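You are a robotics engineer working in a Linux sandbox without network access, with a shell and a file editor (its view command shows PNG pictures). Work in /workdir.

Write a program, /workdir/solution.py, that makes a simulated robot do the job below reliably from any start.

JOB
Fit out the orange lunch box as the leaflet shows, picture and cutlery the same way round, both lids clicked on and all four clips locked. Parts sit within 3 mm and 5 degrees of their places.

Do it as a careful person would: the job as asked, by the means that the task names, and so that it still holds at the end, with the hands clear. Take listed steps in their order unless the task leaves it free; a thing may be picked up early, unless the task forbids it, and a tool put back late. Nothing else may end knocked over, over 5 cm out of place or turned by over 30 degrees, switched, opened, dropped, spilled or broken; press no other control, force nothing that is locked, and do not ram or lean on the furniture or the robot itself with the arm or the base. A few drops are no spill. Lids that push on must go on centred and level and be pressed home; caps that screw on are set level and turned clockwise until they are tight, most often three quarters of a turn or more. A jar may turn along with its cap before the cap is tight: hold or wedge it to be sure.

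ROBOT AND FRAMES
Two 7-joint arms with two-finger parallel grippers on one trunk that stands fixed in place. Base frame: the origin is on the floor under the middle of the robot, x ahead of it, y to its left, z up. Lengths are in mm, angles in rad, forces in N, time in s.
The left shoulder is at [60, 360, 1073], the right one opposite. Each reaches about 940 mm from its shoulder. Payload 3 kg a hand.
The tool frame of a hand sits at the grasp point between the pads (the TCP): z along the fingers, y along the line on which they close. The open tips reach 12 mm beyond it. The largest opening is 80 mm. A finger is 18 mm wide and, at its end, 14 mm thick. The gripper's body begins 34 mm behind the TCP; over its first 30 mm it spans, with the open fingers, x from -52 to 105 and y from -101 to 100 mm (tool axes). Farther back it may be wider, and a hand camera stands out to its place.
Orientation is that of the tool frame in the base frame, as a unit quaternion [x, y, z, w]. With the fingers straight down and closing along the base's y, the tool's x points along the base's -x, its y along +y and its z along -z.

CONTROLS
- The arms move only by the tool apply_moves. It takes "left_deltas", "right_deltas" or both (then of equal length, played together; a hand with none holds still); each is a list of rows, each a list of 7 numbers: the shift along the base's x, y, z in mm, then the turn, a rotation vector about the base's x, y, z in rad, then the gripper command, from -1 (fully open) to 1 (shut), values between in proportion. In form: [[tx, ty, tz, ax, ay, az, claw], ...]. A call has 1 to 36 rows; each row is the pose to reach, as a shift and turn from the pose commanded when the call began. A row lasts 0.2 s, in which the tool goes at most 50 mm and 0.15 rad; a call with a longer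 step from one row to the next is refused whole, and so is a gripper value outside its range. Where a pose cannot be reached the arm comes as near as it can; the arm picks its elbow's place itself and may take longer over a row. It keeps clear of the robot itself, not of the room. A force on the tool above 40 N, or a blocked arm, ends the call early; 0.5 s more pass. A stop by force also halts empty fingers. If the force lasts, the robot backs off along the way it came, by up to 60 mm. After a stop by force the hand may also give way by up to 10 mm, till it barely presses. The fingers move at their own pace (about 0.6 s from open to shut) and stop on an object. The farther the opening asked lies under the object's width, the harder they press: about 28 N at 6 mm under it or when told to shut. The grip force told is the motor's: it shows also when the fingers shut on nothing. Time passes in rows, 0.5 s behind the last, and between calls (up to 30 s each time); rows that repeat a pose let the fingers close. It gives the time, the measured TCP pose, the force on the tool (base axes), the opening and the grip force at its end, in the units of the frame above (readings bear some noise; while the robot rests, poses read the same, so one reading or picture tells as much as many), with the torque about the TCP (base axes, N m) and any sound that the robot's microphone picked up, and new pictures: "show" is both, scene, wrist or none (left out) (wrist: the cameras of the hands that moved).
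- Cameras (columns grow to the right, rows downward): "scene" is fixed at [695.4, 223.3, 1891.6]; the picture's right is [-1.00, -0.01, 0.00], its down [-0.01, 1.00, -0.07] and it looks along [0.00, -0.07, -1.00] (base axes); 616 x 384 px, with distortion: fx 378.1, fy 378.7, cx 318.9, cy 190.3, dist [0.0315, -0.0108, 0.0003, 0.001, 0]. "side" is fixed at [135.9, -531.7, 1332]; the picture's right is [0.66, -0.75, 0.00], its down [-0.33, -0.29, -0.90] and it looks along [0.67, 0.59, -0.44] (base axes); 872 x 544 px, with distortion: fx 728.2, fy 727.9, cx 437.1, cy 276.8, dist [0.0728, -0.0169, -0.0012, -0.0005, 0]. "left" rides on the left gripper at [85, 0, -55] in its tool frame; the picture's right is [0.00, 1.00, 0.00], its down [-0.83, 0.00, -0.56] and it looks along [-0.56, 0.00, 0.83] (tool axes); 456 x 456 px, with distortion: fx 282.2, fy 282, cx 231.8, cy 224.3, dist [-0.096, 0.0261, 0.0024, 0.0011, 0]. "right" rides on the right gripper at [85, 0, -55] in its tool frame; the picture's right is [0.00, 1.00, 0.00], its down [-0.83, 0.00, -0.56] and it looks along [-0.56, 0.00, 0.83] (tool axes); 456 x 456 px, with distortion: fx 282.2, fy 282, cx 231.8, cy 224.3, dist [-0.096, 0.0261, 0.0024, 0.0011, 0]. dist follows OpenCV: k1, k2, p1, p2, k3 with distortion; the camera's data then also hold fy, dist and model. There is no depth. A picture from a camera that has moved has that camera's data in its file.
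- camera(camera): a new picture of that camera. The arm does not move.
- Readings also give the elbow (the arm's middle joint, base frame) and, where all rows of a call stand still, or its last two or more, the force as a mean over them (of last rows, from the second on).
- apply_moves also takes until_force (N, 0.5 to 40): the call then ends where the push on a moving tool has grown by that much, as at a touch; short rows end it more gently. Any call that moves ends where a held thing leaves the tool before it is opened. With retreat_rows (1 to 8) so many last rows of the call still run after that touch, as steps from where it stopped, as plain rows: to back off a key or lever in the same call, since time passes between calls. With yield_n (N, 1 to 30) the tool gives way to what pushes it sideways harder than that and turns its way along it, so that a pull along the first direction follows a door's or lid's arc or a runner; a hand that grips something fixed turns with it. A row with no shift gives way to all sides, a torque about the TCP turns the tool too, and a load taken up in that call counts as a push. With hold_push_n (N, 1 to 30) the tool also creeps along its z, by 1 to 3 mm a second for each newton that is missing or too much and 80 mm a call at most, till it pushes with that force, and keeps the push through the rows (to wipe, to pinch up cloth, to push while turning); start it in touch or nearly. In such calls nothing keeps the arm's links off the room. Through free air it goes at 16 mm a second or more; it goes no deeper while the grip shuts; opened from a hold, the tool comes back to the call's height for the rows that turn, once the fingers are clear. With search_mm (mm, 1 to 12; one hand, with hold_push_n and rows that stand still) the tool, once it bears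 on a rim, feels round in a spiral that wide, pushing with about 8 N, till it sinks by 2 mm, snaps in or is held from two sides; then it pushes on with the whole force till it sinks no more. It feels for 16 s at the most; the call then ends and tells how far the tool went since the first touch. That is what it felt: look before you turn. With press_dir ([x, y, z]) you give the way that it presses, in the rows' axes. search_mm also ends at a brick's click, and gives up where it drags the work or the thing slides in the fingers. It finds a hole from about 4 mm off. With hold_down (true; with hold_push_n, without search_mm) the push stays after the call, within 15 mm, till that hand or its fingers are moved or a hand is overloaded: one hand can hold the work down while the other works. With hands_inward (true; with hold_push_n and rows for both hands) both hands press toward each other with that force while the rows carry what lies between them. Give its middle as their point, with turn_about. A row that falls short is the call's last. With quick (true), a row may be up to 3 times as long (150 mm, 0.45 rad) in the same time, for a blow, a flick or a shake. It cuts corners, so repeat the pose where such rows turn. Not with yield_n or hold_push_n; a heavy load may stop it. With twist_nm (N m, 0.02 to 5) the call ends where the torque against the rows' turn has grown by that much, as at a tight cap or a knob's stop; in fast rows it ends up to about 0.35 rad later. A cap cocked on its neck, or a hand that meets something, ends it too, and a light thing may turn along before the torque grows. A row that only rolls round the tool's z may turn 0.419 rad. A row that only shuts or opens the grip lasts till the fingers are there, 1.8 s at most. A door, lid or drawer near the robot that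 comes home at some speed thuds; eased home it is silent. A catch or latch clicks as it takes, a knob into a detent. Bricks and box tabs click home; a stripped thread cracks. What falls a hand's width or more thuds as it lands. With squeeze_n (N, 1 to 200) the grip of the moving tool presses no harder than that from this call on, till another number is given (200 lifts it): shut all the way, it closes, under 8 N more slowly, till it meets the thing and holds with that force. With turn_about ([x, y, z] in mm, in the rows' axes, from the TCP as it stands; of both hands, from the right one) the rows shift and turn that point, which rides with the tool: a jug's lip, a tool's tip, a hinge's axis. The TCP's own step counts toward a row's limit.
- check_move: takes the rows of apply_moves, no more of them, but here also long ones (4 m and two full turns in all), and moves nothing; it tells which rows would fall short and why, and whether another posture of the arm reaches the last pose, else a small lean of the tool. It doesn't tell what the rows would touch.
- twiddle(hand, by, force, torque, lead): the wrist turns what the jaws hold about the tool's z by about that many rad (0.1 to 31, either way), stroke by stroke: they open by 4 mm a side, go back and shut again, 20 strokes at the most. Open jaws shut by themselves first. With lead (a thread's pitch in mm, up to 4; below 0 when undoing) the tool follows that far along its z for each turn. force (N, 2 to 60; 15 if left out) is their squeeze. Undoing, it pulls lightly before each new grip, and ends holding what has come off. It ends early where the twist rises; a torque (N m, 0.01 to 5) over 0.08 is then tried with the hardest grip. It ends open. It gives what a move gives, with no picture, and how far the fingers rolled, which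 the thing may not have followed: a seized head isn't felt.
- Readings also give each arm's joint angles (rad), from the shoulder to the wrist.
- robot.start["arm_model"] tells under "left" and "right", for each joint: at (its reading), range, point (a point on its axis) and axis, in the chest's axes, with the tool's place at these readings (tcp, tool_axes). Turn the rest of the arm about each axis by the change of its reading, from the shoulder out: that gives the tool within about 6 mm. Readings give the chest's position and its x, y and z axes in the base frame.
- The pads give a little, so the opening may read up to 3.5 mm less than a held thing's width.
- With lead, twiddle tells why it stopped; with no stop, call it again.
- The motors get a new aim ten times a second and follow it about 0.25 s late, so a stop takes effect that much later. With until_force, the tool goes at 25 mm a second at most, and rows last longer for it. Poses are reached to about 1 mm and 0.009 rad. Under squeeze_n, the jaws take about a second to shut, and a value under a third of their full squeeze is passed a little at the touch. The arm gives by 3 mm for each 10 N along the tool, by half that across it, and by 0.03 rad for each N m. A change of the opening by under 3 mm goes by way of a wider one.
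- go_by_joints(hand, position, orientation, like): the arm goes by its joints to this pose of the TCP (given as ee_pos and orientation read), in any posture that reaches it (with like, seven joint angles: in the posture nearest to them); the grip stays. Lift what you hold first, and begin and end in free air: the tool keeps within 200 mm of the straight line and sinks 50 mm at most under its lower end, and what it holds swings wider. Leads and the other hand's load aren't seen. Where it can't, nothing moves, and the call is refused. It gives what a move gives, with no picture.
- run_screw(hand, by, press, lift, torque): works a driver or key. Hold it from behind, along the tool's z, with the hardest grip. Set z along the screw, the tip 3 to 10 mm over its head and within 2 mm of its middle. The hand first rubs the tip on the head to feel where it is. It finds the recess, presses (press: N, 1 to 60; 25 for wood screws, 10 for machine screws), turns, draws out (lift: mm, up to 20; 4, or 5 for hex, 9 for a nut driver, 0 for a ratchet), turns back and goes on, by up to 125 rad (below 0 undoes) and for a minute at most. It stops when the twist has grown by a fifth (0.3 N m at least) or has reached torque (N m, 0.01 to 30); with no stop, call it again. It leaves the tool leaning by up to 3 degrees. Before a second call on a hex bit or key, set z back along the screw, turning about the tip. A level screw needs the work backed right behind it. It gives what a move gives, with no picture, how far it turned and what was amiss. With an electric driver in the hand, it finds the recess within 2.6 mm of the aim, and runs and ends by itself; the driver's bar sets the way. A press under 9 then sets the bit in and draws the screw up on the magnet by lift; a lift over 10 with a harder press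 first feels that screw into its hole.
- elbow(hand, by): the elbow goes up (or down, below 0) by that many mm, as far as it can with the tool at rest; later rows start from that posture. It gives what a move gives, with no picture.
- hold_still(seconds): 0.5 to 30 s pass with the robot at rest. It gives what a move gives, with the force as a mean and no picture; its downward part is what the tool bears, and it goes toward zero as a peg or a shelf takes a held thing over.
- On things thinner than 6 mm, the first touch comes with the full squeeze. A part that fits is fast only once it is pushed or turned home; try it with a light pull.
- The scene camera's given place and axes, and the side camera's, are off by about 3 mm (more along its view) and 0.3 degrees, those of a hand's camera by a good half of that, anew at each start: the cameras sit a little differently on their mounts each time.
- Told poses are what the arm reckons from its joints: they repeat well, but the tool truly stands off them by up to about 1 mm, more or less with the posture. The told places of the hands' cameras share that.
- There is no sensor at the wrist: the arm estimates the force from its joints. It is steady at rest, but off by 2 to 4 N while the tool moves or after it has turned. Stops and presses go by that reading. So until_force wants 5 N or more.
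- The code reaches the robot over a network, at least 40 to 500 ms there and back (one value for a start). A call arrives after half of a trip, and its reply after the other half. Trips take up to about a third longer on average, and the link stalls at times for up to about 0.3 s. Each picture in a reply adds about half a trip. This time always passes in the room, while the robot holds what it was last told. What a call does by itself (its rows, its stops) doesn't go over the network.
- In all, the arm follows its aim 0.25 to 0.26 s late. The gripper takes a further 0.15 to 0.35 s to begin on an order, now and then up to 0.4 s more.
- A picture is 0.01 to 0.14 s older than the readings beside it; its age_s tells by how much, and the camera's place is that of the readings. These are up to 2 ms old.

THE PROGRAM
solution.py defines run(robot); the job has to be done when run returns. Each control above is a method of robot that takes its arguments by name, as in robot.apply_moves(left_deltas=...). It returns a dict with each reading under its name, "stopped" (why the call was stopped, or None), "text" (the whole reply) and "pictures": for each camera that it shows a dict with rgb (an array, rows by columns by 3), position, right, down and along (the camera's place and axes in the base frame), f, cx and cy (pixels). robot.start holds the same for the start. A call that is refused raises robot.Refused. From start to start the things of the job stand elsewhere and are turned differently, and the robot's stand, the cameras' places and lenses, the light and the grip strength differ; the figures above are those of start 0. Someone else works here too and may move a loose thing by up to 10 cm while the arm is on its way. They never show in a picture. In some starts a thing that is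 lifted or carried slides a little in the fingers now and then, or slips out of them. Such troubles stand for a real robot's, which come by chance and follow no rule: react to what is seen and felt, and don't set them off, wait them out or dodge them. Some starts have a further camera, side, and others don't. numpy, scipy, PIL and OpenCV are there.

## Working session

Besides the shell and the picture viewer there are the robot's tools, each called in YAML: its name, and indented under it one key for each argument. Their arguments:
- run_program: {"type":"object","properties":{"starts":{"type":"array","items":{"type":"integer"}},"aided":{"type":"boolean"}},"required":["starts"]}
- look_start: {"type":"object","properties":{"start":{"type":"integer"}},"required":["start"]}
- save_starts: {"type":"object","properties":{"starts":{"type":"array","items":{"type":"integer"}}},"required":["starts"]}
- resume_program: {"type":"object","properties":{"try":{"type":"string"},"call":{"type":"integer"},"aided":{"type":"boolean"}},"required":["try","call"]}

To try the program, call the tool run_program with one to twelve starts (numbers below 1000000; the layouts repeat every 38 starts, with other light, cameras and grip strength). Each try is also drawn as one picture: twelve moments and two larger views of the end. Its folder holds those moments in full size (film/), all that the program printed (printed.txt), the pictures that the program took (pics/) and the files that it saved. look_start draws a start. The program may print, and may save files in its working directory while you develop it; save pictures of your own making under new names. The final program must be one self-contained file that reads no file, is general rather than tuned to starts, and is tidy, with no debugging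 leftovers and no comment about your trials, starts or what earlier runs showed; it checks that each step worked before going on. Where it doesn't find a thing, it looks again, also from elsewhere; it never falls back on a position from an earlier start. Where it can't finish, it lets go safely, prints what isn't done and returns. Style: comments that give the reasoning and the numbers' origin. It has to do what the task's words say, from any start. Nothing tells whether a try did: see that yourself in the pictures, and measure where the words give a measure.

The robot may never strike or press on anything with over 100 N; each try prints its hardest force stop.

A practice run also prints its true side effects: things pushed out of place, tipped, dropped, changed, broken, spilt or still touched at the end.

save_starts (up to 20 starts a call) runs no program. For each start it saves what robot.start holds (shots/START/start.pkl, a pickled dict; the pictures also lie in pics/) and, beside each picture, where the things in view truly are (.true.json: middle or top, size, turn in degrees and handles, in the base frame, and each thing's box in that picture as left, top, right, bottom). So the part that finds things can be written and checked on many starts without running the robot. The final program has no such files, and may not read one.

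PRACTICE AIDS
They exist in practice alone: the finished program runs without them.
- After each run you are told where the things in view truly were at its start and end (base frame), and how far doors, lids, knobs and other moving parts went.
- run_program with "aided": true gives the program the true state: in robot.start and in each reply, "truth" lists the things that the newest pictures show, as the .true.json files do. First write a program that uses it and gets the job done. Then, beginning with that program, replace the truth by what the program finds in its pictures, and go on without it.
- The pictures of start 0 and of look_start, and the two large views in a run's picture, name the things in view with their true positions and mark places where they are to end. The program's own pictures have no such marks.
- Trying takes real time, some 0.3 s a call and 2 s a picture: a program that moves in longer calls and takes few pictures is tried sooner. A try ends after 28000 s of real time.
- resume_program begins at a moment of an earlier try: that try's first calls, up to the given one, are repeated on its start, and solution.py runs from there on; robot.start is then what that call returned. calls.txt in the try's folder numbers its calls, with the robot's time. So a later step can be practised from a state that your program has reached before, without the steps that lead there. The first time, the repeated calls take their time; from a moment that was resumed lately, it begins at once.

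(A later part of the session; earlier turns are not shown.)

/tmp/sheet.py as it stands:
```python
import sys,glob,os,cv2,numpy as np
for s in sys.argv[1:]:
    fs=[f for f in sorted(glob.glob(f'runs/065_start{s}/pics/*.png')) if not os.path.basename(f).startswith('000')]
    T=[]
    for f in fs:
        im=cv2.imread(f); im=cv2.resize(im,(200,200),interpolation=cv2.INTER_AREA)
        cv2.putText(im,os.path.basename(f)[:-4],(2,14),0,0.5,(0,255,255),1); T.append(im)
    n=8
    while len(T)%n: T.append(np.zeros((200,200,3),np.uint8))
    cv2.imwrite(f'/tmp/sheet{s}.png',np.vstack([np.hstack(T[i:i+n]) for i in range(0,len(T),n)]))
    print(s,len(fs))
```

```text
truly, at the start (base frame, mm): lunch box divider middle [680.0, 25.0, 791.0], turned -90.0 degrees; pickle tub middle [721.0, -50.0, 785.0], turned -90.0 degrees; small spoon middle [647.0, -100.0, 784.0], turned -90.0 degrees; small fork middle [605.0, -100.0, 783.0], turned -90.0 degrees; pickle tub lid middle [800.0, -133.0, 771.0], turned -59.0 degrees; balloon lunch box lid middle [675.0, 435.0, 799.0], turned -90.0 degrees; orange lunch box middle [685.0, 185.0, 794.0], turned -90.0 degrees; orange lunch box right end clip middle [675.0, 322.0, 805.0], turned to 110.0 degrees (shut 0.0, open 110.0); lunch box work board middle [665.0, 185.0, 779.0], turned -90.0 degrees; purple lunch box left end clip middle [695.0, -430.0, 932.0], turned to -0.0 degrees (shut 0.0, open 110.0); lunch box leaflet middle [879.0, 199.0, 893.0], turned -90.0 degrees; orange lunch box near side clip middle [600.0, 435.0, 805.0], turned to 110.0 degrees (shut 0.0, open 110.0); purple lunch box near side clip middle [636.0, -533.0, 932.0], turned to -0.0 degrees (shut 0.0, open 110.0); orange lunch box far side clip middle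 [750.0, 435.0, 805.0], turned to 110.0 degrees (shut 0.0, open 110.0); purple lunch box lid middle [700.0, -530.0, 941.0], turned -87.0 degrees; purple lunch box middle [700.0, -530.0, 915.0], turned -87.0 degrees
truly, at the end (base frame, mm): lunch box divider middle [684.0, 167.0, 794.0], turned -91.0 degrees; pickle tub middle [683.0, 131.0, 788.0], turned -90.0 degrees; small spoon middle [704.0, 220.0, 792.0], turned -91.0 degrees; small fork middle [664.0, 221.0, 791.0], turned -91.0 degrees; pickle tub lid middle [683.0, 131.0, 807.0], turned -90.0 degrees; balloon lunch box lid middle [684.0, 185.0, 820.0], turned -91.0 degrees; purple lunch box near side clip middle [636.0, -533.0, 932.0], turned to -0.0 degrees (shut 0.0, open 110.0); purple lunch box left end clip middle [695.0, -430.0, 932.0], turned to -0.0 degrees (shut 0.0, open 110.0); purple lunch box lid middle [700.0, -530.0, 941.0], turned -87.0 degrees; purple lunch box middle [700.0, -530.0, 915.0], turned -87.0 degrees; orange lunch box left end clip middle [686.0, 290.0, 812.0], turned to 0.2 degrees (shut 0.0, open 110.0); purple lunch box far side clip middle [764.0, -527.0, 932.0], turned to -0.0 degrees (shut 0.0, open 110.0); orange lunch box near side clip middle [618.0, 186.0, 811.0], turned to 0.3 degrees (shut 0.0, open 110.0); lunch box work board middle [665.0, 185.0, 779.0], turned -90.0 degrees
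truly, parts that move: orange lunch box right end clip turns from 0 (shut) to 110 (open) degrees: 110 at the start, 0.2 to 110 on the way, 0.2 at the end; purple lunch box left end clip turns from 0 (shut) to 110 (open) degrees: -0 at the start, -0 to -0 on the way, -0 at the end; orange lunch box near side clip turns from 0 (shut) to 110 (open) degrees: 110 at the start, 0.2 to 110 on the way, 0.3 at the end; purple lunch box near side clip turns from 0 (shut) to 110 (open) degrees: -0 at the start, -0 to -0 on the way, -0 at the end; orange lunch box far side clip turns from 0 (shut) to 110 (open) degrees: 110 at the start, 0.2 to 110 on the way, 0.3 at the end; pink lunch box right end clip turns from 0 (shut) to 110 (open) degrees: -0 at the start, -0 to -0 on the way, -0 at the end; purple lunch box far side clip turns from 0 (shut) to 110 (open) degrees: -0 at the start, -0 to -0 on the way, -0 at the end; orange lunch box left end clip turns from 0 (shut) to 110 (open) degrees: 110 at the start, 0.2 to 110 on the way, 0.2 at the end
The lunch box is fitted out and locked.

start 212: the program ran to its end; ended at 424 s after 270 calls; force stops 0; side effects: none; picture: runs/066_start212/film.png
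truly, at the start (base frame, mm): lunch box divider middle [680.0, 75.0, 791.0], turned -90.0 degrees; pickle tub middle [789.0, -21.0, 781.0], turned -173.0 degrees; small spoon middle [647.0, -50.0, 784.0], turned -90.0 degrees; small fork middle [605.0, -50.0, 783.0], turned -90.0 degrees; pickle tub lid middle [673.0, -159.0, 772.0], turned 124.0 degrees; balloon lunch box lid middle [675.0, 485.0, 799.0], turned -90.0 degrees; purple lunch box left end clip middle [695.0, -380.0, 932.0], turned to -0.0 degrees (shut 0.0, open 110.0); purple lunch box near side clip middle [635.0, -484.0, 932.0], turned to -0.0 degrees (shut 0.0, open 110.0); purple lunch box lid middle [700.0, -480.0, 941.0], turned -87.0 degrees; purple lunch box middle [700.0, -480.0, 915.0], turned -87.0 degrees; orange lunch box right end clip middle [675.0, 371.0, 805.0], turned to 110.0 degrees (shut 0.0, open 110.0); orange lunch box middle [685.0, 235.0, 794.0], turned -90.0 degrees; lunch box work board middle [665.0, 235.0, 779.0], turned -90.0 degrees; orange lunch box near side clip middle [600.0, 485.0, 805.0], turned to 110.0 degrees (shut 0.0, open 110.0)
truly, at the end (base frame, mm): lunch box divider middle [686.0, 218.0, 794.0], turned -90.0 degrees; pickle tub middle [685.0, 181.0, 788.0], turned -90.0 degrees; small spoon middle [704.0, 271.0, 792.0], turned -89.0 degrees; small fork middle [665.0, 271.0, 791.0], turned -90.0 degrees; pickle tub lid middle [685.0, 181.0, 807.0], turned 90.0 degrees; balloon lunch box lid middle [685.0, 235.0, 820.0], turned -90.0 degrees; purple lunch box near side clip middle [635.0, -484.0, 932.0], turned to -0.0 degrees (shut 0.0, open 110.0); purple lunch box lid middle [700.0, -480.0, 941.0], turned -87.0 degrees; purple lunch box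 left end clip middle [695.0, -380.0, 932.0], turned to -0.0 degrees (shut 0.0, open 110.0); purple lunch box middle [700.0, -480.0, 915.0], turned -87.0 degrees; orange lunch box near side clip middle [620.0, 235.0, 811.0], turned to 0.3 degrees (shut 0.0, open 110.0); orange lunch box left end clip middle [685.0, 340.0, 812.0], turned to 0.2 degrees (shut 0.0, open 110.0); lunch box work board middle [665.0, 235.0, 779.0], turned -90.0 degrees; orange lunch box middle [685.0, 235.0, 794.0], turned -90.0 degrees
truly, parts that move: purple lunch box left end clip turns from 0 (shut) to 110 (open) degrees: -0 at the start, -0 to -0 on the way, -0 at the end; purple lunch box near side clip turns from 0 (shut) to 110 (open) degrees: -0 at the start, -0 to -0 on the way, -0 at the end; orange lunch box right end clip turns from 0 (shut) to 110 (open) degrees: 110 at the start, 0.2 to 110 on the way, 0.2 at the end; orange lunch box near side clip turns from 0 (shut) to 110 (open) degrees: 110 at the start, 0.2 to 110 on the way, 0.3 at the end; orange lunch box far side clip turns from 0 (shut) to 110 (open) degrees: 110 at the start, 0.2 to 110 on the way, 0.3 at the end; right bench cupboard door turns from 0 (shut) to 108 (open) degrees: 0 at the start, 0 to 0 on the way, 0 at the end; orange lunch box left end clip turns from 0 (shut) to 110 (open) degrees: 110 at the start, 0.2 to 110 on the way, 0.2 at the end
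Trouble: the grip on the tub reads 0.0 mm instead of 72
The lunch box is fitted out and locked.

start 213: the program ran to its end; ended at 491 s after 290 calls; force stops 0; side effects: none; picture: runs/066_start213/film.png
truly, at the start (base frame, mm): lunch box divider middle [680.0, 75.0, 791.0], turned -90.0 degrees; pickle tub middle [721.0, 0.0, 785.0], turned -90.0 degrees; small spoon middle [647.0, -50.0, 784.0], turned -90.0 degrees; small fork middle [605.0, -50.0, 783.0], turned -90.0 degrees; pickle tub lid middle [717.0, -169.0, 771.0], turned -166.0 degrees; balloon lunch box lid middle [675.0, 485.0, 799.0], turned -90.0 degrees; purple lunch box left end clip middle [695.0, -380.0, 932.0], turned to -0.0 degrees (shut 0.0, open 110.0); orange lunch box middle [685.0, 235.0, 794.0], turned -90.0 degrees; orange lunch box right end clip middle [675.0, 371.0, 805.0], turned to 110.0 degrees (shut 0.0, open 110.0); lunch box work board middle [665.0, 235.0, 779.0], turned -90.0 degrees; purple lunch box near side clip middle [635.0, -484.0, 932.0], turned to -0.0 degrees (shut 0.0, open 110.0); lunch box leaflet middle [879.0, 249.0, 893.0], turned -90.0 degrees; purple lunch box lid middle [700.0, -480.0, 941.0], turned -87.0 degrees; orange lunch box near side clip middle [600.0, 485.0, 805.0], turned to 110.0 degrees (shut 0.0, open 110.0); purple lunch box middle [700.0, -480.0, 915.0], turned -87.0 degrees; purple lunch box far side clip middle [764.0, -477.0, 932.0], turned to -0.0 degrees (shut 0.0, open 110.0)
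truly, at the end (base frame, mm): lunch box divider middle [686.0, 218.0, 794.0], turned -90.0 degrees; pickle tub middle [686.0, 183.0, 788.0], turned -90.0 degrees; small spoon middle [705.0, 272.0, 792.0], turned -89.0 degrees; small fork middle [665.0, 272.0, 791.0], turned -90.0 degrees; pickle tub lid middle [686.0, 183.0, 807.0], turned 90.0 degrees; balloon lunch box lid middle [685.0, 236.0, 820.0], turned -90.0 degrees; purple lunch box near side clip middle [635.0, -484.0, 932.0], turned to -0.0 degrees (shut 0.0, open 110.0); purple lunch box lid middle [700.0, -480.0, 941.0], turned -87.0 degrees; purple lunch box left end clip middle [695.0, -380.0, 932.0], turned to -0.0 degrees (shut 0.0, open 110.0); purple lunch box middle [700.0, -480.0, 915.0], turned -87.0 degrees; purple lunch box right end clip middle [705.0, -581.0, 932.0], turned to -0.0 degrees (shut 0.0, open 110.0); orange lunch box near side clip middle [619.0, 235.0, 811.0], turned to 0.4 degrees (shut 0.0, open 110.0); orange lunch box left end clip middle [684.0, 340.0, 812.0], turned to 0.2 degrees (shut 0.0, open 110.0); purple lunch box far side clip middle [764.0, -477.0, 932.0], turned to -0.0 degrees (shut 0.0, open 110.0); lunch box work board middle [665.0, 235.0, 779.0], turned -90.0 degrees; orange lunch box middle [685.0, 236.0, 794.0], turned -90.0 degrees
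truly, parts that move: purple lunch box left end clip turns from 0 (shut) to 110 (open) degrees: -0 at the start, -0 to -0 on the way, -0 at the end; orange lunch box right end clip turns from 0 (shut) to 110 (open) degrees: 110 at the start, 0.2 to 110 on the way, 0.3 at the end; purple lunch box near side clip turns from 0 (shut) to 110 (open) degrees: -0 at the start, -0 to -0 on the way, -0 at the end; orange lunch box near side clip turns from 0 (shut) to 110 (open) degrees: 110 at the start, 0.2 to 110 on the way, 0.4 at the end; purple lunch box far side clip turns from 0 (shut) to 110 (open) degrees: -0 at the start, -0 to -0 on the way, -0 at the end; orange lunch box far side clip turns from 0 (shut) to 110 (open) degrees: 110 at the start, 0.1 to 110 on the way, 0.3 at the end; pink lunch box right end clip turns from 0 (shut) to 110 (open) degrees: -0 at the start, -0 to -0 on the way, -0 at the end; orange lunch box left end clip turns from 0 (shut) to 110 (open) degrees: 110 at the start, 0.2 to 110 on the way, 0.2 at the end
Trouble: the right arm did not get there: stopped in row 1 (right hand): the held thing left the tool; the commanded pose is now the measured one
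The lunch box is fitted out and locked.
```

```bash
cd /workdir && sed -i 's/065_start{s}/{s}/; s#/tmp/sheet{s}.png#/tmp/sheet.png#' /tmp/sheet.py && python3 /tmp/sheet.py 066_start206 && cat dev/p5_job.py
```

```text
066_start206 73
# ----------------------------------------------------------------------- job

HOVER = 80       # from here a part is in the middle of the hand camera's picture
CARRY = 70       # a carried part's underside over the board: 20 mm over the box's rim
TRIES = 6        # at each step
SLACK = 1.2      # a hand may seem to overlap a thing by this much; places are known no better

# Spots whose pictures together cover the work area, from the box's spot.
SEARCH = (20, -330), (0, -160), (0, 0), (90, -330), (0, -450), (-70, -300), (0, 250), (110, -450), (0, 420)

# Free places on the board, within both arms' reach, for handing a part over.
HAND_OVER = [(x, y) for x in (-75, -60, -88) for y in (-180, -165, -195, -150)]


@dataclass
class Held:
    part: Part
    grip: Grip
    pose: np.ndarray     # the part's pose in the tool frame
    source: np.ndarray   # where it was taken from


class Job:
    def __init__(self, robot):
        self.robot = robot
        self.arms = [Arm(robot, name, self.hear) for name in ("left", "right")]
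        self.arm = self.arms[0]   # the one at work; the other rests
        self.bench = Bench(pose(700, 0, 770))   # until the box is seen: a bench in front of the robot
        self.held = None
        self.placed = set()       # parts seen in their places
        self.clicked = set()      # lids and clips heard to take
        self.clicks = 0           # heard from all the clips
        self.tries = Counter()    # by step
        self.missed = []          # tool poses at which a grip failed

    # ---- moving

    def room(self, without=None):
        """A function that tells how far a hand, with its load, keeps from everything else."""
        gap = self.bench.clearance(without)

        def at(arm, tool, opening):
            balls = arm.balls(tool, opening)
            if self.held:
                load = placed(tool @ self.held.pose, np.vstack([corners(b) for b in self.held.part.blocks]))
                sag = np.linalg.norm(load - tool[:3, 3], axis=1) * np.radians(8)   # it may slide between the pads
                balls = np.r_[balls, np.c_[load, sag]]
            return gap(balls)
        return at

    def routes(self, start, target):
        """Straight; else over the top; else with the hand turned in the open, in front of the box."""
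        yield [target]
        for rise, drop in itertools.product((0, 50, 120), repeat=2):
            up, down = raised(start, rise), raised(target, drop)
            yield [up, down, target]
            for x, y in ((-60, -200), (-220, -300), (-220, -100)):
                gate = placed(self.bench.frame, (x, y, 0))[:2]
                yield [up, *(pose(*gate - end[:2, 3]) @ end for end in (up, down)), down, target]

    def travel(self, target, opening=None):
        """Take the working hand to a pose by a way that keeps 8 mm clear, or as clear as its ends are."""
        arm, room = self.arm, self.room()
        width = arm.width if opening is None else max(arm.width, opening)
        need = min(9, room(arm, arm.aim, width), room(arm, target, width)) - 1
        for route in self.routes(arm.aim, target):
            if all(arm.reaches(row, slack=5) and room(arm, row, width) > need
                   for row in arm.path([arm.aim, *route], 12)):
                arm.opening = arm.opening if opening is None else opening
                return arm.cruise(route, step=30 if self.held else 45)
        raise Trouble(f"no free way for the {arm.name} arm")

    def free_arms(self):
        """The working arm, then the other unless a load ties the work to the first."""
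        return [self.arm] + [arm for arm in self.arms if arm is not self.arm and not self.held]

    def use(self, arm):
        if arm is not self.arm:
            self.travel(self.arm.rest)
            self.arm = arm

    # ---- looking

    def look_at(self, point, height, turn=0):
        """A picture of a point, from about that far over it, by whichever hand gets there."""
        room = self.room()
        for back in (0, 40, 80, 120, 170):
            for arm in self.free_arms():
                way = (arm.shoulder - point) * [1, 1, 0]
                for yaw, aside in itertools.product((0, -30, 30), (0, 50, 100)):
                    tool = hand(*point + back * way / np.linalg.norm(way) + [0, aside, height + back / 2], turn + yaw)
                    if arm.reaches(tool) and room(arm, tool, 80) > 10:
                        self.use(arm)
                        self.travel(tool, None if self.held else 80)
                        return self.without_load(arm.look())
        return None

    def without_load(self, view):
        if self.held:
            view.hidden |= view.cover(map(corners, self.held.part.blocks), self.arm.pose @ self.held.pose, 3)
        return view

    def first_views(self):
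        """The pictures at the start; then new ones with the arms drawn back, and from along the bench."""
        pictures = self.robot.start["pictures"]
        yield from [arm.view(pictures[arm.name]) for arm in self.arms]
        yield View(pictures["scene"])
        for arm in self.arms:
            arm.move(hand(arm.rest[0, 3], *arm.aim[1:3, 3]))
        yield View(self.robot.camera(camera="scene")["pictures"]["scene"])
        for y in (400, 200, 50):
            self.arm.move(hand(550, y, 1080))
            yield self.arm.look()

    def feel_board(self):
        """How much higher the board is than it looked. The shallow grips need
        that to half a millimetre, which only a touch gives."""
        tool = self.fingertips_to(None, [self.bench.frame @ hand(-95, 0, TIPS)], 15)
        touched = self.arm.feel(tool, beyond=7)
        error = (self.arm.pose - tool)[2, 3]
        log('board', error)  #DBG
        self.arm.move(raised(tool, CARRY), step=25)
        return error if touched and abs(error) < 4 else 0.0

    def sight_box(self):
        """Spot the box from afar, which also tells where the work board is; gives a picture from near by."""
        bench, unknown = self.bench, self.bench.frame
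        for far in self.first_views():
            if (box := bench.find(far, BOX)) is not None:
                bench.anchor(box)
                self.arm = self.arms[1]   # sends the right arm to rest
                self.use(self.arms[0])
                view = self.look_at(box[:3, 3], 170) or self.arm.look()
                box, match, _ = align(BOX.colour, [view.sight(BOX)], bench.frame, (10, 10, 10, 0.3, 0.3, 5))
                if match > MATCH:
                    bench.anchor(box)
                if match > MATCH or bench.update(view, BOX):   # it may have been moved meanwhile
                    return view
                bench.frame, bench.where = unknown, {}
        raise Trouble("the orange box is nowhere to be seen")

    def find_box(self):
        bench, view = self.bench, self.sight_box()
        bench.frame = raised(bench.frame, self.feel_board())
        seen = bench.where[BOX]
        box = bench.where[BOX] = pose(*seen[:2, 3], bench.frame[2, 3], wrapped(yaw_of(seen), 180))
        # Its outline is the same both ways round; the cradles tell the cutlery end.
        turned = box @ pose(yaw=180)
        log('roughness', view.roughness(CRADLES, turned), view.roughness(CRADLES, bench.frame), to_vector(bench.frame)); ORIGIN[:] = bench.frame[:3, 3]  #DBG
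        if view.roughness(CRADLES, turned) > 1.5 * view.roughness(CRADLES, box):
            bench.where[BOX] = turned
        # The board's holders are the first places to look; no part is gripped unseen.
        bench.where.update({part: bench.frame @ pose(*part.holder) for part in PARTS if part.holder})

    def survey(self, part, point):
        """Look round a point from three sides for a part that may lie any way; tells whether it is there."""
        point, height = np.r_[point[:2], self.bench.frame[2, 3]], 230 if part is LID else 150
        views = [self.look_at(point, height, turn) for turn in (70, 0, -70)]
        return self.bench.locate([view for view in views if view], part)

    def search(self, needed):
        """Look over the work area, spot by spot, until every part's place is known."""
        bench = self.bench
        spots = [placed(bench.frame, (*spot, 0)) for spot in SEARCH]
        for height, spot in itertools.product((190, 110), spots):
            missing = [part for part in PARTS if part not in bench.where]
            if not missing or (height < 190 and needed not in missing):
                break
            view = self.look_at(spot, height)
            for part in missing if view else ():
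                bench.update(view, part)
        if needed not in bench.where and not any(self.survey(needed, spot) for spot in spots):
            raise Trouble(f"the {needed.name} is nowhere to be seen")

    def goal(self, part):
        """Where a part belongs. The tub lid goes where the tub is, and then they go together."""
        if part is TUB_LID and TUB_LID not in self.clicked:
            return self.bench.where[TUB] @ relative(TUB.goal, TUB_LID.goal)
        return self.bench.where[BOX] @ part.goal

    def sits(self, part, fresh):
        """Whether a part that has just been seen is in its place. The job allows 3 mm and
        5 degrees; some of that is kept for the camera's error, and more while it is easy to redo."""
        bench, seen = self.bench, self.bench.where[part]
        if part in self.clicked:   # a lid hides what it is on, but shows where that is
            base = BOX if part is LID else TUB
            bench.shift(base, seen @ relative(part.goal, base.goal))
            bench.shift(part, seen)
        off, turned = min((apart(goal, seen) for goal in part.turns(self.goal(part))), key=lambda errors: errors[1])
        log('INSPECT', part.name, '%.1f mm %.1f deg' % (off, turned), to_vector(relative(self.goal(part), bench.where[part])))  #DBG
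        return off < min(3, (1.7 if fresh else 2.3) + 0.3 * self.tries[part]) and turned < 3.5

    def inspect(self, latest=None):
        """Look into the box and note which parts are in their places; in doubt, look from more sides."""
        bench = self.bench
        view = self.look_at(bench.where[BOX][:3, 3], 160)
        if view is None or not (bench.holds(LID) or bench.update(view, BOX)):
            raise Trouble("the box is out of sight")
        for part in [LID] if bench.holds(LID) else reversed(CONTENTS):
            if not bench.holds(part) or (part is TUB and (bench.holds(TUB_LID) or TUB_LID in self.clicked)):
                continue
            self.placed.discard(part)
            if (bench.update(view, part) and self.sits(part, part is latest)
                    or self.survey(part, self.goal(part)[:3, 3]) and self.sits(part, part is latest)):
                self.placed.add(part)
            elif part in bench.astray:   # it may hide the others, which are looked at once it is put right
                break
        # A clip may stay a degree open until another one centres the lid, and
        # click only then. So none counts as locked before all four have been heard.
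        for clip, hinge in CLIPS.items() if LID in self.placed else ():
            red = sample(view.score("red"), view.project(placed(bench.where[LID] @ hinge, OPEN_CLIP))).mean()
            self.placed.discard(clip)
            if red < 0.7 and self.clicks >= len(CLIPS):
                self.placed.add(clip)

    # ---- taking and putting

    def misses(self, tool):
        """How often a grip has failed with the fingers about there."""
        return sum(np.linalg.norm((tool - other)[:3, 3]) < 8 and abs(tool[:3, 1] @ other[:3, 1]) > 0.95
                   for other in self.missed)

    def effort(self, arm, grip, tool, opening, room):
        """How awkward it is to take or leave a part with the tool there; infinite where it can't be done."""
        poses = tool, tool @ pose(z=-HOVER), raised(tool, 20)
        if not all(map(arm.reaches, poses)):
            return np.inf
        gap = min(room(arm, at, opening) for at in poses)
        if gap < -SLACK or room(arm, tool, grip.width) < -SLACK:   # nor may they catch something as they shut
            return np.inf
        return (grip.cost + max(0, arm.stretch(tool) - 660) / 15 + max(0, 1 - gap)
                + abs(arm.twist(tool)[1]) / 100 + 3 * self.misses(tool))

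    def ways_in(self, part, room):
        """The arms and grips that can put a part in its place, each with the effort."""
        for arm, grip in itertools.product(self.arms, part.grips):
            effort = min(self.effort(arm, grip, goal @ np.linalg.inv(grip.hang), grip.leave, room)
                         for goal in part.turns(self.bench.where[BOX] @ part.goal))
            if effort < np.inf:
                yield effort + (arm is not self.arm) / 2, arm, grip

    def ranked(self, frame, ways, room):
        """Those of these ways that can take a part at this pose, the easiest first."""
        ways = [(more + self.effort(arm, grip, frame @ grip.tool, grip.enter, room), arm, grip)
                for more, arm, grip in ways]
        return sorted((way for way in ways if way[0] < np.inf), key=lambda way: way[0])

    def free_spots(self, part, room):
        """Places from which a part can be put in, each with the effort. The
        divider stands safely only in the box, and the lid has room only on its block."""
        if part in (DIVIDER, LID):
            yield 0, self.bench.where[BOX] if part is DIVIDER else self.bench.frame @ pose(*LID.holder)
            return
        gap, ways = self.bench.clearance(part), list(self.ways_in(part, room))
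        body = np.vstack([corners(cuboid) for cuboid in part.blocks]) + [0, 0, 6]
        for (x, y), yaw in itertools.product(HAND_OVER, range(0, 360, 30)):
            spot = self.bench.frame @ pose(x, y, yaw=yaw)
            if gap(np.c_[placed(spot, body), np.full(len(body), 4)]) > 0:
                yield from [(effort, spot) for effort, _, _ in self.ranked(spot, ways, room)[:1]]

    def best_spot(self, arm, grip, spots, room):
        """The pose to let a part go in at the easiest of these spots, or None."""
        spots = [(more, spot @ grip.release) for more, spot in spots]
        efforts = [more + self.effort(arm, grip, spot @ np.linalg.inv(grip.hang), grip.leave, room)
                   for more, spot in spots]
        return spots[np.argmin(efforts)][1] if min(efforts, default=np.inf) < np.inf else None

    def plan(self, part):
        """The arm and grip to take a part with, and where to set it down if they can't put it in."""
        at, room = self.bench.where[part], self.room(part)
        spare = tuple(part.rescue(at)) if part.rescue else part.spare_grips
        direct = None
        for _, arm, grip in self.ranked(at, self.ways_in(part, room), room)[:1]:
            direct = arm, grip, None
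            tilted = part is TUB_LID and lean(at) > 3 and not self.bench.holds(part)   # too much for its shallow grip
            if not tilted and self.misses(at @ grip.tool) < 2:
< truncated lines 278-312 >
..., part.name, arm.name, to_vector(grip.tool @ DOWN), grip.width, None if spot is None else to_vector(relative(bench.frame, spot)))  #DBG
            self.use(arm)
            self.travel(expected @ grip.tool @ pose(z=-HOVER), grip.enter)
            if (bench.update(arm.look(), part) and max(apart(expected, bench.where[part])) < 6
                    and self.ranked(bench.where[part], [(0, arm, grip)], self.room(part))):
                return plan
        raise Trouble(f"neither hand can take the {part.name} as it lies")

    def take(self, part):
        """Pick a part up; gives the spot to hand it over at, or None if it can go straight in."""
        bench = self.bench
        arm, grip, spot = self.approach(part)
        tool = bench.where[part] @ grip.tool
        beside = tool @ pose(x=grip.butt)
        arm.move(beside @ pose(z=-24))
        if arm.feel(beside):
            if relative(beside, arm.pose)[2, 3] < -2:
                self.missed.append(tool)
                raise Trouble(f"the fingers met something over the {part.name}")
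            tool = tool @ pose(z=relative(tool, arm.pose)[2, 3] - 0.7)   # off the surface it lies on
            arm.move(tool)
        if grip.butt:
            arm.move(tool @ pose(x=-1.5), step=2)
        arm.fingers(grip.hold)
        if not grip.sound(arm.width):
            self.missed.append(tool)
            width = arm.width
            arm.fingers(grip.enter)
            raise Trouble(f"the grip on the {part.name} reads {width} mm instead of {grip.width}")
        source = bench.where.pop(part)
        x, _, z = relative(arm.pose, source @ grip.tool)[:3, 3]
        self.held = Held(part, grip, pose(0 if grip.butt else x, 0, z) @ grip.hang, source)
        self.placed.discard(part)
        bench.astray.discard(part)
        arm.move(raised(arm.aim, 20), step=7)
        arm.move(arm.aim @ pose(z=(CARRY - 15) / arm.aim[2, 2]), step=25)   # back the way the hand came
        if part is not LID and bench.in_box(source[:3, 3]) and not bench.confirm(self.without_load(arm.look()), BOX):
            self.missed.append(tool)
            self.lower()
            raise Trouble(f"the box came along with the {part.name}")
        return spot

    def check_load(self, view):
        """Measure how the part sits in the hand; tells whether that worked. It is taken
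        to sit nearly as it was gripped, unless a slide between the pads fits clearly better."""
        held, tool = self.held, self.arm.pose
        if held.grip.empty(self.arm.width):
            raise Trouble(f"the {held.part.name} has slipped out")
        if not held.grip.sound(self.arm.width):
            return False
        if held.part is DIVIDER:   # it is seen edge-on, and its slot seats it however it hangs
            return True
        model = SEEN_IN_HAND.get(held.part, held.part)

        def fit(guess, doubt):
            sight = view, lambda at: view.outline(model, at @ held.pose), view.hidden
            return align(model.colour, [sight], guess, doubt)

        def merit(result):   # from one side, a piece of cutlery tipped by 12 degrees looks much like a level one
            return round(result[1], 2) - 0.12 * (held.part in (FORK, SPOON) and apart(tool, result[0])[1] > 8)

        firm = fit(tool, (0.3, 1, 1, 1, 0.4, 1))
        slid = max((fit(tool @ pose(pitch=pitch), (2, 1, 4, 3, 4, 2)) for pitch in (0, 4, -4, 9, -9, 18, -18)),
                   key=merit)
        frame, match, _ = slid if merit(slid) > merit(firm) + 0.08 or held.part is LID else firm
        log('  in hand', held.part.name, '%.2f slid %.2f' % (firm[1], slid[1]), to_vector(relative(tool, firm[0])), to_vector(relative(tool, slid[0])))  #DBG
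        if match > MATCH:
            held.pose = relative(tool, frame) @ held.pose
        return match > MATCH

    def holding_at(self, frames):
        """The easiest tool pose that holds the load at one of these poses."""
        tools = [frame @ np.linalg.inv(self.held.pose) for frame in frames]
        return min(tools, key=lambda tool: (not self.arm.reaches(tool), abs(self.arm.twist(tool)[1])))

    def let_go(self):
        arm, held = self.arm, self.held
        self.bench.where[held.part] = arm.pose @ held.pose
        self.held = None
        if held.part is TUB_LID and self.bench.holds(TUB_LID):
            # Opened inside the box's rim, 50 mm high, the fingers would wedge and lift the box.
            arm.move(raised(arm.aim, self.bench.frame[2, 3] + 51 + TIPS - arm.aim[2, 3]), step=3)
        arm.fingers(held.grip.leave)
        arm.move(arm.aim @ pose(x=held.grip.butt, z=-5), arm.aim @ pose(x=held.grip.butt, z=-45), step=15)

    def set_down(self, spot):
        """Set the load down on the board, where the other hand, or a better grip, can take it."""
        arm = self.arm
        self.travel(raised(self.holding_at([spot]), CARRY))
        if self.check_load(arm.look()):   # otherwise it feels for the board from up here
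            arm.move(raised(self.holding_at([spot]), 12), step=25)
        arm.feel(self.holding_at([spot]), beyond=5)
        self.let_go()

    def put_aside(self):
        """Put the load back where it came from, if it lay well there; else on a free spot."""
        arm, held, spot = self.arm, self.held, None
        if self.bench.in_box(held.source[:3, 3]) or lean(held.source) > 3:
            self.held = None
            room = self.room()
            spot = self.best_spot(arm, held.grip, list(self.free_spots(held.part, room)), room)
            self.held = held
        self.set_down(held.source if spot is None else spot)

    def lower(self):
        """Lower the load onto whatever is under it, and let go."""
        self.arm.feel(raised(self.arm.aim, self.bench.frame[2, 3] - self.arm.aim[2, 3]))
        self.let_go()

    def put_in(self):
        """Lower the load into its place, aiming by one picture that shows both."""
        arm, bench, part = self.arm, self.bench, self.held.part
        bases, unmoved = (BOX, TUB) if part is TUB_LID else (BOX,), False
        for _ in range(5):
            goal = self.goal(part)
            self.travel(raised(self.holding_at(part.turns(goal)), CARRY))
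            view = arm.look()
            if not self.check_load(view):
                raise Trouble(f"the {part.name} doesn't sit in the hand as it should")
            if not (all(bench.confirm(self.without_load(view), base) for base in bases) or unmoved):
                self.inspect()
                if self.to_do()[0] is not part:
                    raise Trouble("the box's contents have shifted")
                unmoved = max(apart(goal, self.goal(part))) < 2   # then only the view past the load is poor
                continue
            target = self.holding_at(part.turns(self.goal(part)))
            arm.move(raised(target, part.entry), step=20)
            arm.feel(target, beyond=4)
            short = arm.pose[2, 3] - target[2, 3]
            log('PUT', part.name, 'short %.1f' % short, (arm.pose - target)[:2, 3], part in self.clicked)  #DBG
            if short < part.guided or part in self.clicked:
                if part not in LIDS:
                    arm.settle(raised(target, short + 0.8))
                return self.let_go()
            arm.move(raised(arm.aim, CARRY - short), step=15)
            unmoved = False
        raise Trouble(f"the {part.name} does not go in")

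    # ---- lids and clips

    def hear(self, sound):
        """A lid snaps as it takes and pops as it comes off again; each clip clicks once."""
        lid = LID if self.tries[LID] else TUB_LID
        if sound == "snap":
            self.clicked.add(lid)
        elif sound == "pop":
            self.clicked.discard(lid)
        elif lid is LID:
            self.clicks += 1

    def fingertips_to(self, part, tools, height, opening=0):
        """Bring the fingertips to stand that far over the first of these
        poses that an arm reaches with nothing but the part in the way, and give it."""
        room = self.room(part)
        for tool, arm in itertools.product(tools, self.free_arms()):
            if arm.reaches(tool) and arm.reaches(raised(tool, height)) and room(arm, tool, opening) > -SLACK:
                log('  tips room %.1f' % room(arm, tool, opening))  #DBG
                self.use(arm)
                self.travel(raised(tool, height), opening)
                if abs(arm.width - opening) > 2:
                    arm.fingers(opening)
                return tool
        raise Trouble("the fingertips can't get there")

    def fingertips_on(self, part, frame, opening=0):
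        """The same for the middle of a flat part's upper face, with the least
        turn of the hand; else for a spot near its edge, with the hand slanted."""
        middle, half = part.blocks[0]
        top = raised(frame @ middle, half.min())
        upright = [hand(*top[:3, 3], yaw_of(frame) + yaw) @ pose(z=-TIPS) for yaw in range(0, 360, 90)]
        upright.sort(key=lambda tool: apart(tool, self.arm.aim)[1])
        spots = placed(top, 0.75 * half * list(itertools.product((-1, 1), (0, -1, 1), [0])))
        slanted = [hand(*spot, yaw, -pitch) @ pose(9, 0, -TIPS)
                   for pitch in (20, 35, 48) for spot in spots for yaw in (170, 185)]
        return self.fingertips_to(part, upright + slanted * (not self.bench.holds(part)), 20, opening)

    def press_home(self, lid):
        tool = self.fingertips_on(lid, self.goal(lid))
        for force in (TOUCH, 12, 20):
            self.arm.feel(raised(tool, 2), beyond=5 + force / 2, force=force)
            log('PRESS', lid.name, 'short %.1f' % (self.arm.pose - tool)[2, 3], lid in self.clicked)  #DBG
            self.arm.move(raised(tool, 12), step=6)
            if lid in self.clicked:
                return

    def slide(self, part, goal, opening=0):
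        """Where no finger fits beside a part, the fingertips on top take it along, and the tub too
        under a lid that has clicked; spread apart, they also turn it. The arm's give turns 1 mm into 3 N."""
        arm, at = self.arm, self.bench.where[part]
        arm.feel(self.fingertips_on(part, at, opening), beyond=6)
        start = raised(arm.aim, -1)
        motion = pose(*goal[:2, 3], yaw=wrapped(yaw_of(goal) - yaw_of(at), 180)) @ pose(*-at[:2, 3])
        arm.creep(arm.path([arm.aim, start, motion @ start], 1), force=15)
        self.bench.where[part] = motion @ at
        arm.move(raised(arm.aim, 20), step=5)

    def lock(self, clip):
        """Wipe a clip down with shut fingers, 0.7 mm clear of where it ends, so that its catch takes it.
        A later try passes wider and then pushes it home. Where the arm is too short, the hand slants."""
        clicks, again = self.clicks, self.tries[clip] > 1
        yaw = wrapped(yaw_of(self.bench.where[LID]), 180)
        hinge = self.bench.where[LID] @ CLIPS[clip]
        outward = hinge[:3, 0]
        bulk = np.abs(outward @ pose(yaw=yaw)[:3, :2]) @ (9, 14.5)   # the shut fingers' half sizes
        out = CLIP_LIP + (2 if again else 0.7) + bulk
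        tool = self.fingertips_to(LID, [hand(*placed(hinge, (out, aside, -16.5)), yaw, pitch) @ pose(z=-TIPS)
                                        for pitch in range(0, 21, 2) for aside in (0, 15, -15)], 37)
        jammed = self.arm.feel(tool, force=15)
        if again and not jammed:
            self.arm.feel(pose(*-3.5 * outward) @ tool, force=15)
        away = pose(*4 * outward) @ self.arm.aim   # so as not to brush it open again
        self.arm.move(away, raised(away, 42), step=12)
        log('CLIP', clip, jammed, self.clicks)  #DBG
        if self.clicks > clicks and not jammed:
            self.clicked.add(clip)

    # ---- the whole job

    def to_do(self):
        """What is not done yet, in the leaflet's order; in a second round, the silent clips come first."""
        steps = [part for part in PARTS
                 if part not in self.placed or (part in LIDS and part not in self.clicked)]
        clips = [clip for clip in CLIPS if clip not in self.placed]
        return steps + sorted(clips, key=lambda clip: self.tries[clip] + (clip in self.clicked))

    def fetch(self, part):
        for _ in range(3):
            spot = self.take(part)
            if spot is None:
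                return self.put_in()
            self.set_down(spot)
        raise Trouble(f"no grip on the {part.name} fits into the box")

    def do(self, step):
        at = self.bench.where.get(step)
        if step in CLIPS:
            self.lock(step)
        elif step is TUB_LID and self.bench.holds(step) and (
                apart(at, self.goal(step))[0] < 20 and lean(at) < 12 or not self.plan(step)):
            self.slide(step, self.goal(step), opening=20)
        elif step in self.clicked:   # it is on, but hasn't been seen in its place
            self.search(step)
        elif step not in self.placed:
            self.fetch(step)
        if step in LIDS and step not in self.clicked:
            self.press_home(step)
        self.inspect(latest=step)

    def recover(self, step):
        """After trouble: put down what is held, get the hand into the open, and see what has changed."""
        arm, held = self.arm, self.held
        arm.fingers(arm.opening)   # if the load has just left them, they are still closing
        if held and not held.grip.empty(arm.width):
            self.put_aside()
        self.held = None
        arm.move(raised(arm.aim, max(5, self.bench.frame[2, 3] + 110 - arm.aim[2, 3])), step=15)
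        last = self.bench.where.get(step, arm.pose @ held.pose if held else None)
        if last is not None and step not in self.placed:
            self.survey(step, last[:3, 3])
        self.inspect()

    def attempt(self, action, *arguments):
        """Tells whether the action went without trouble. Whatever went wrong, a
        refused call included, the job must go on to set its load down and report."""
        try:
            action(*arguments)
        except Exception as trouble:
            print(f"{type(trouble).__name__}: {trouble}")
            if not isinstance(trouble, Trouble): import traceback; print(traceback.format_exc())  #DBG
            log('TROUBLE', trouble)  #DBG
            return False
        return True

    def run(self):
        if not any(self.attempt(self.find_box) for _ in range(2)):
            return
        while self.to_do() and self.tries[step := self.to_do()[0]] < TRIES:
            self.tries[step] += 1
            log('STEP', getattr(step, 'name', step))  #DBG
            if not (self.attempt(self.do, step) or any(self.attempt(self.recover, step) for _ in range(3))):
                break
        if self.held:
            self.attempt(self.lower)
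        self.attempt(self.travel, self.arm.rest)


def run(robot):
    job = Job(robot)
    hook(job)  #DBG
    job.run()
    left = [getattr(step, "name", step) for step in job.to_do()]
    print("Not done: " + ", ".join(left) if left else "The lunch box is fitted out and locked.")
```

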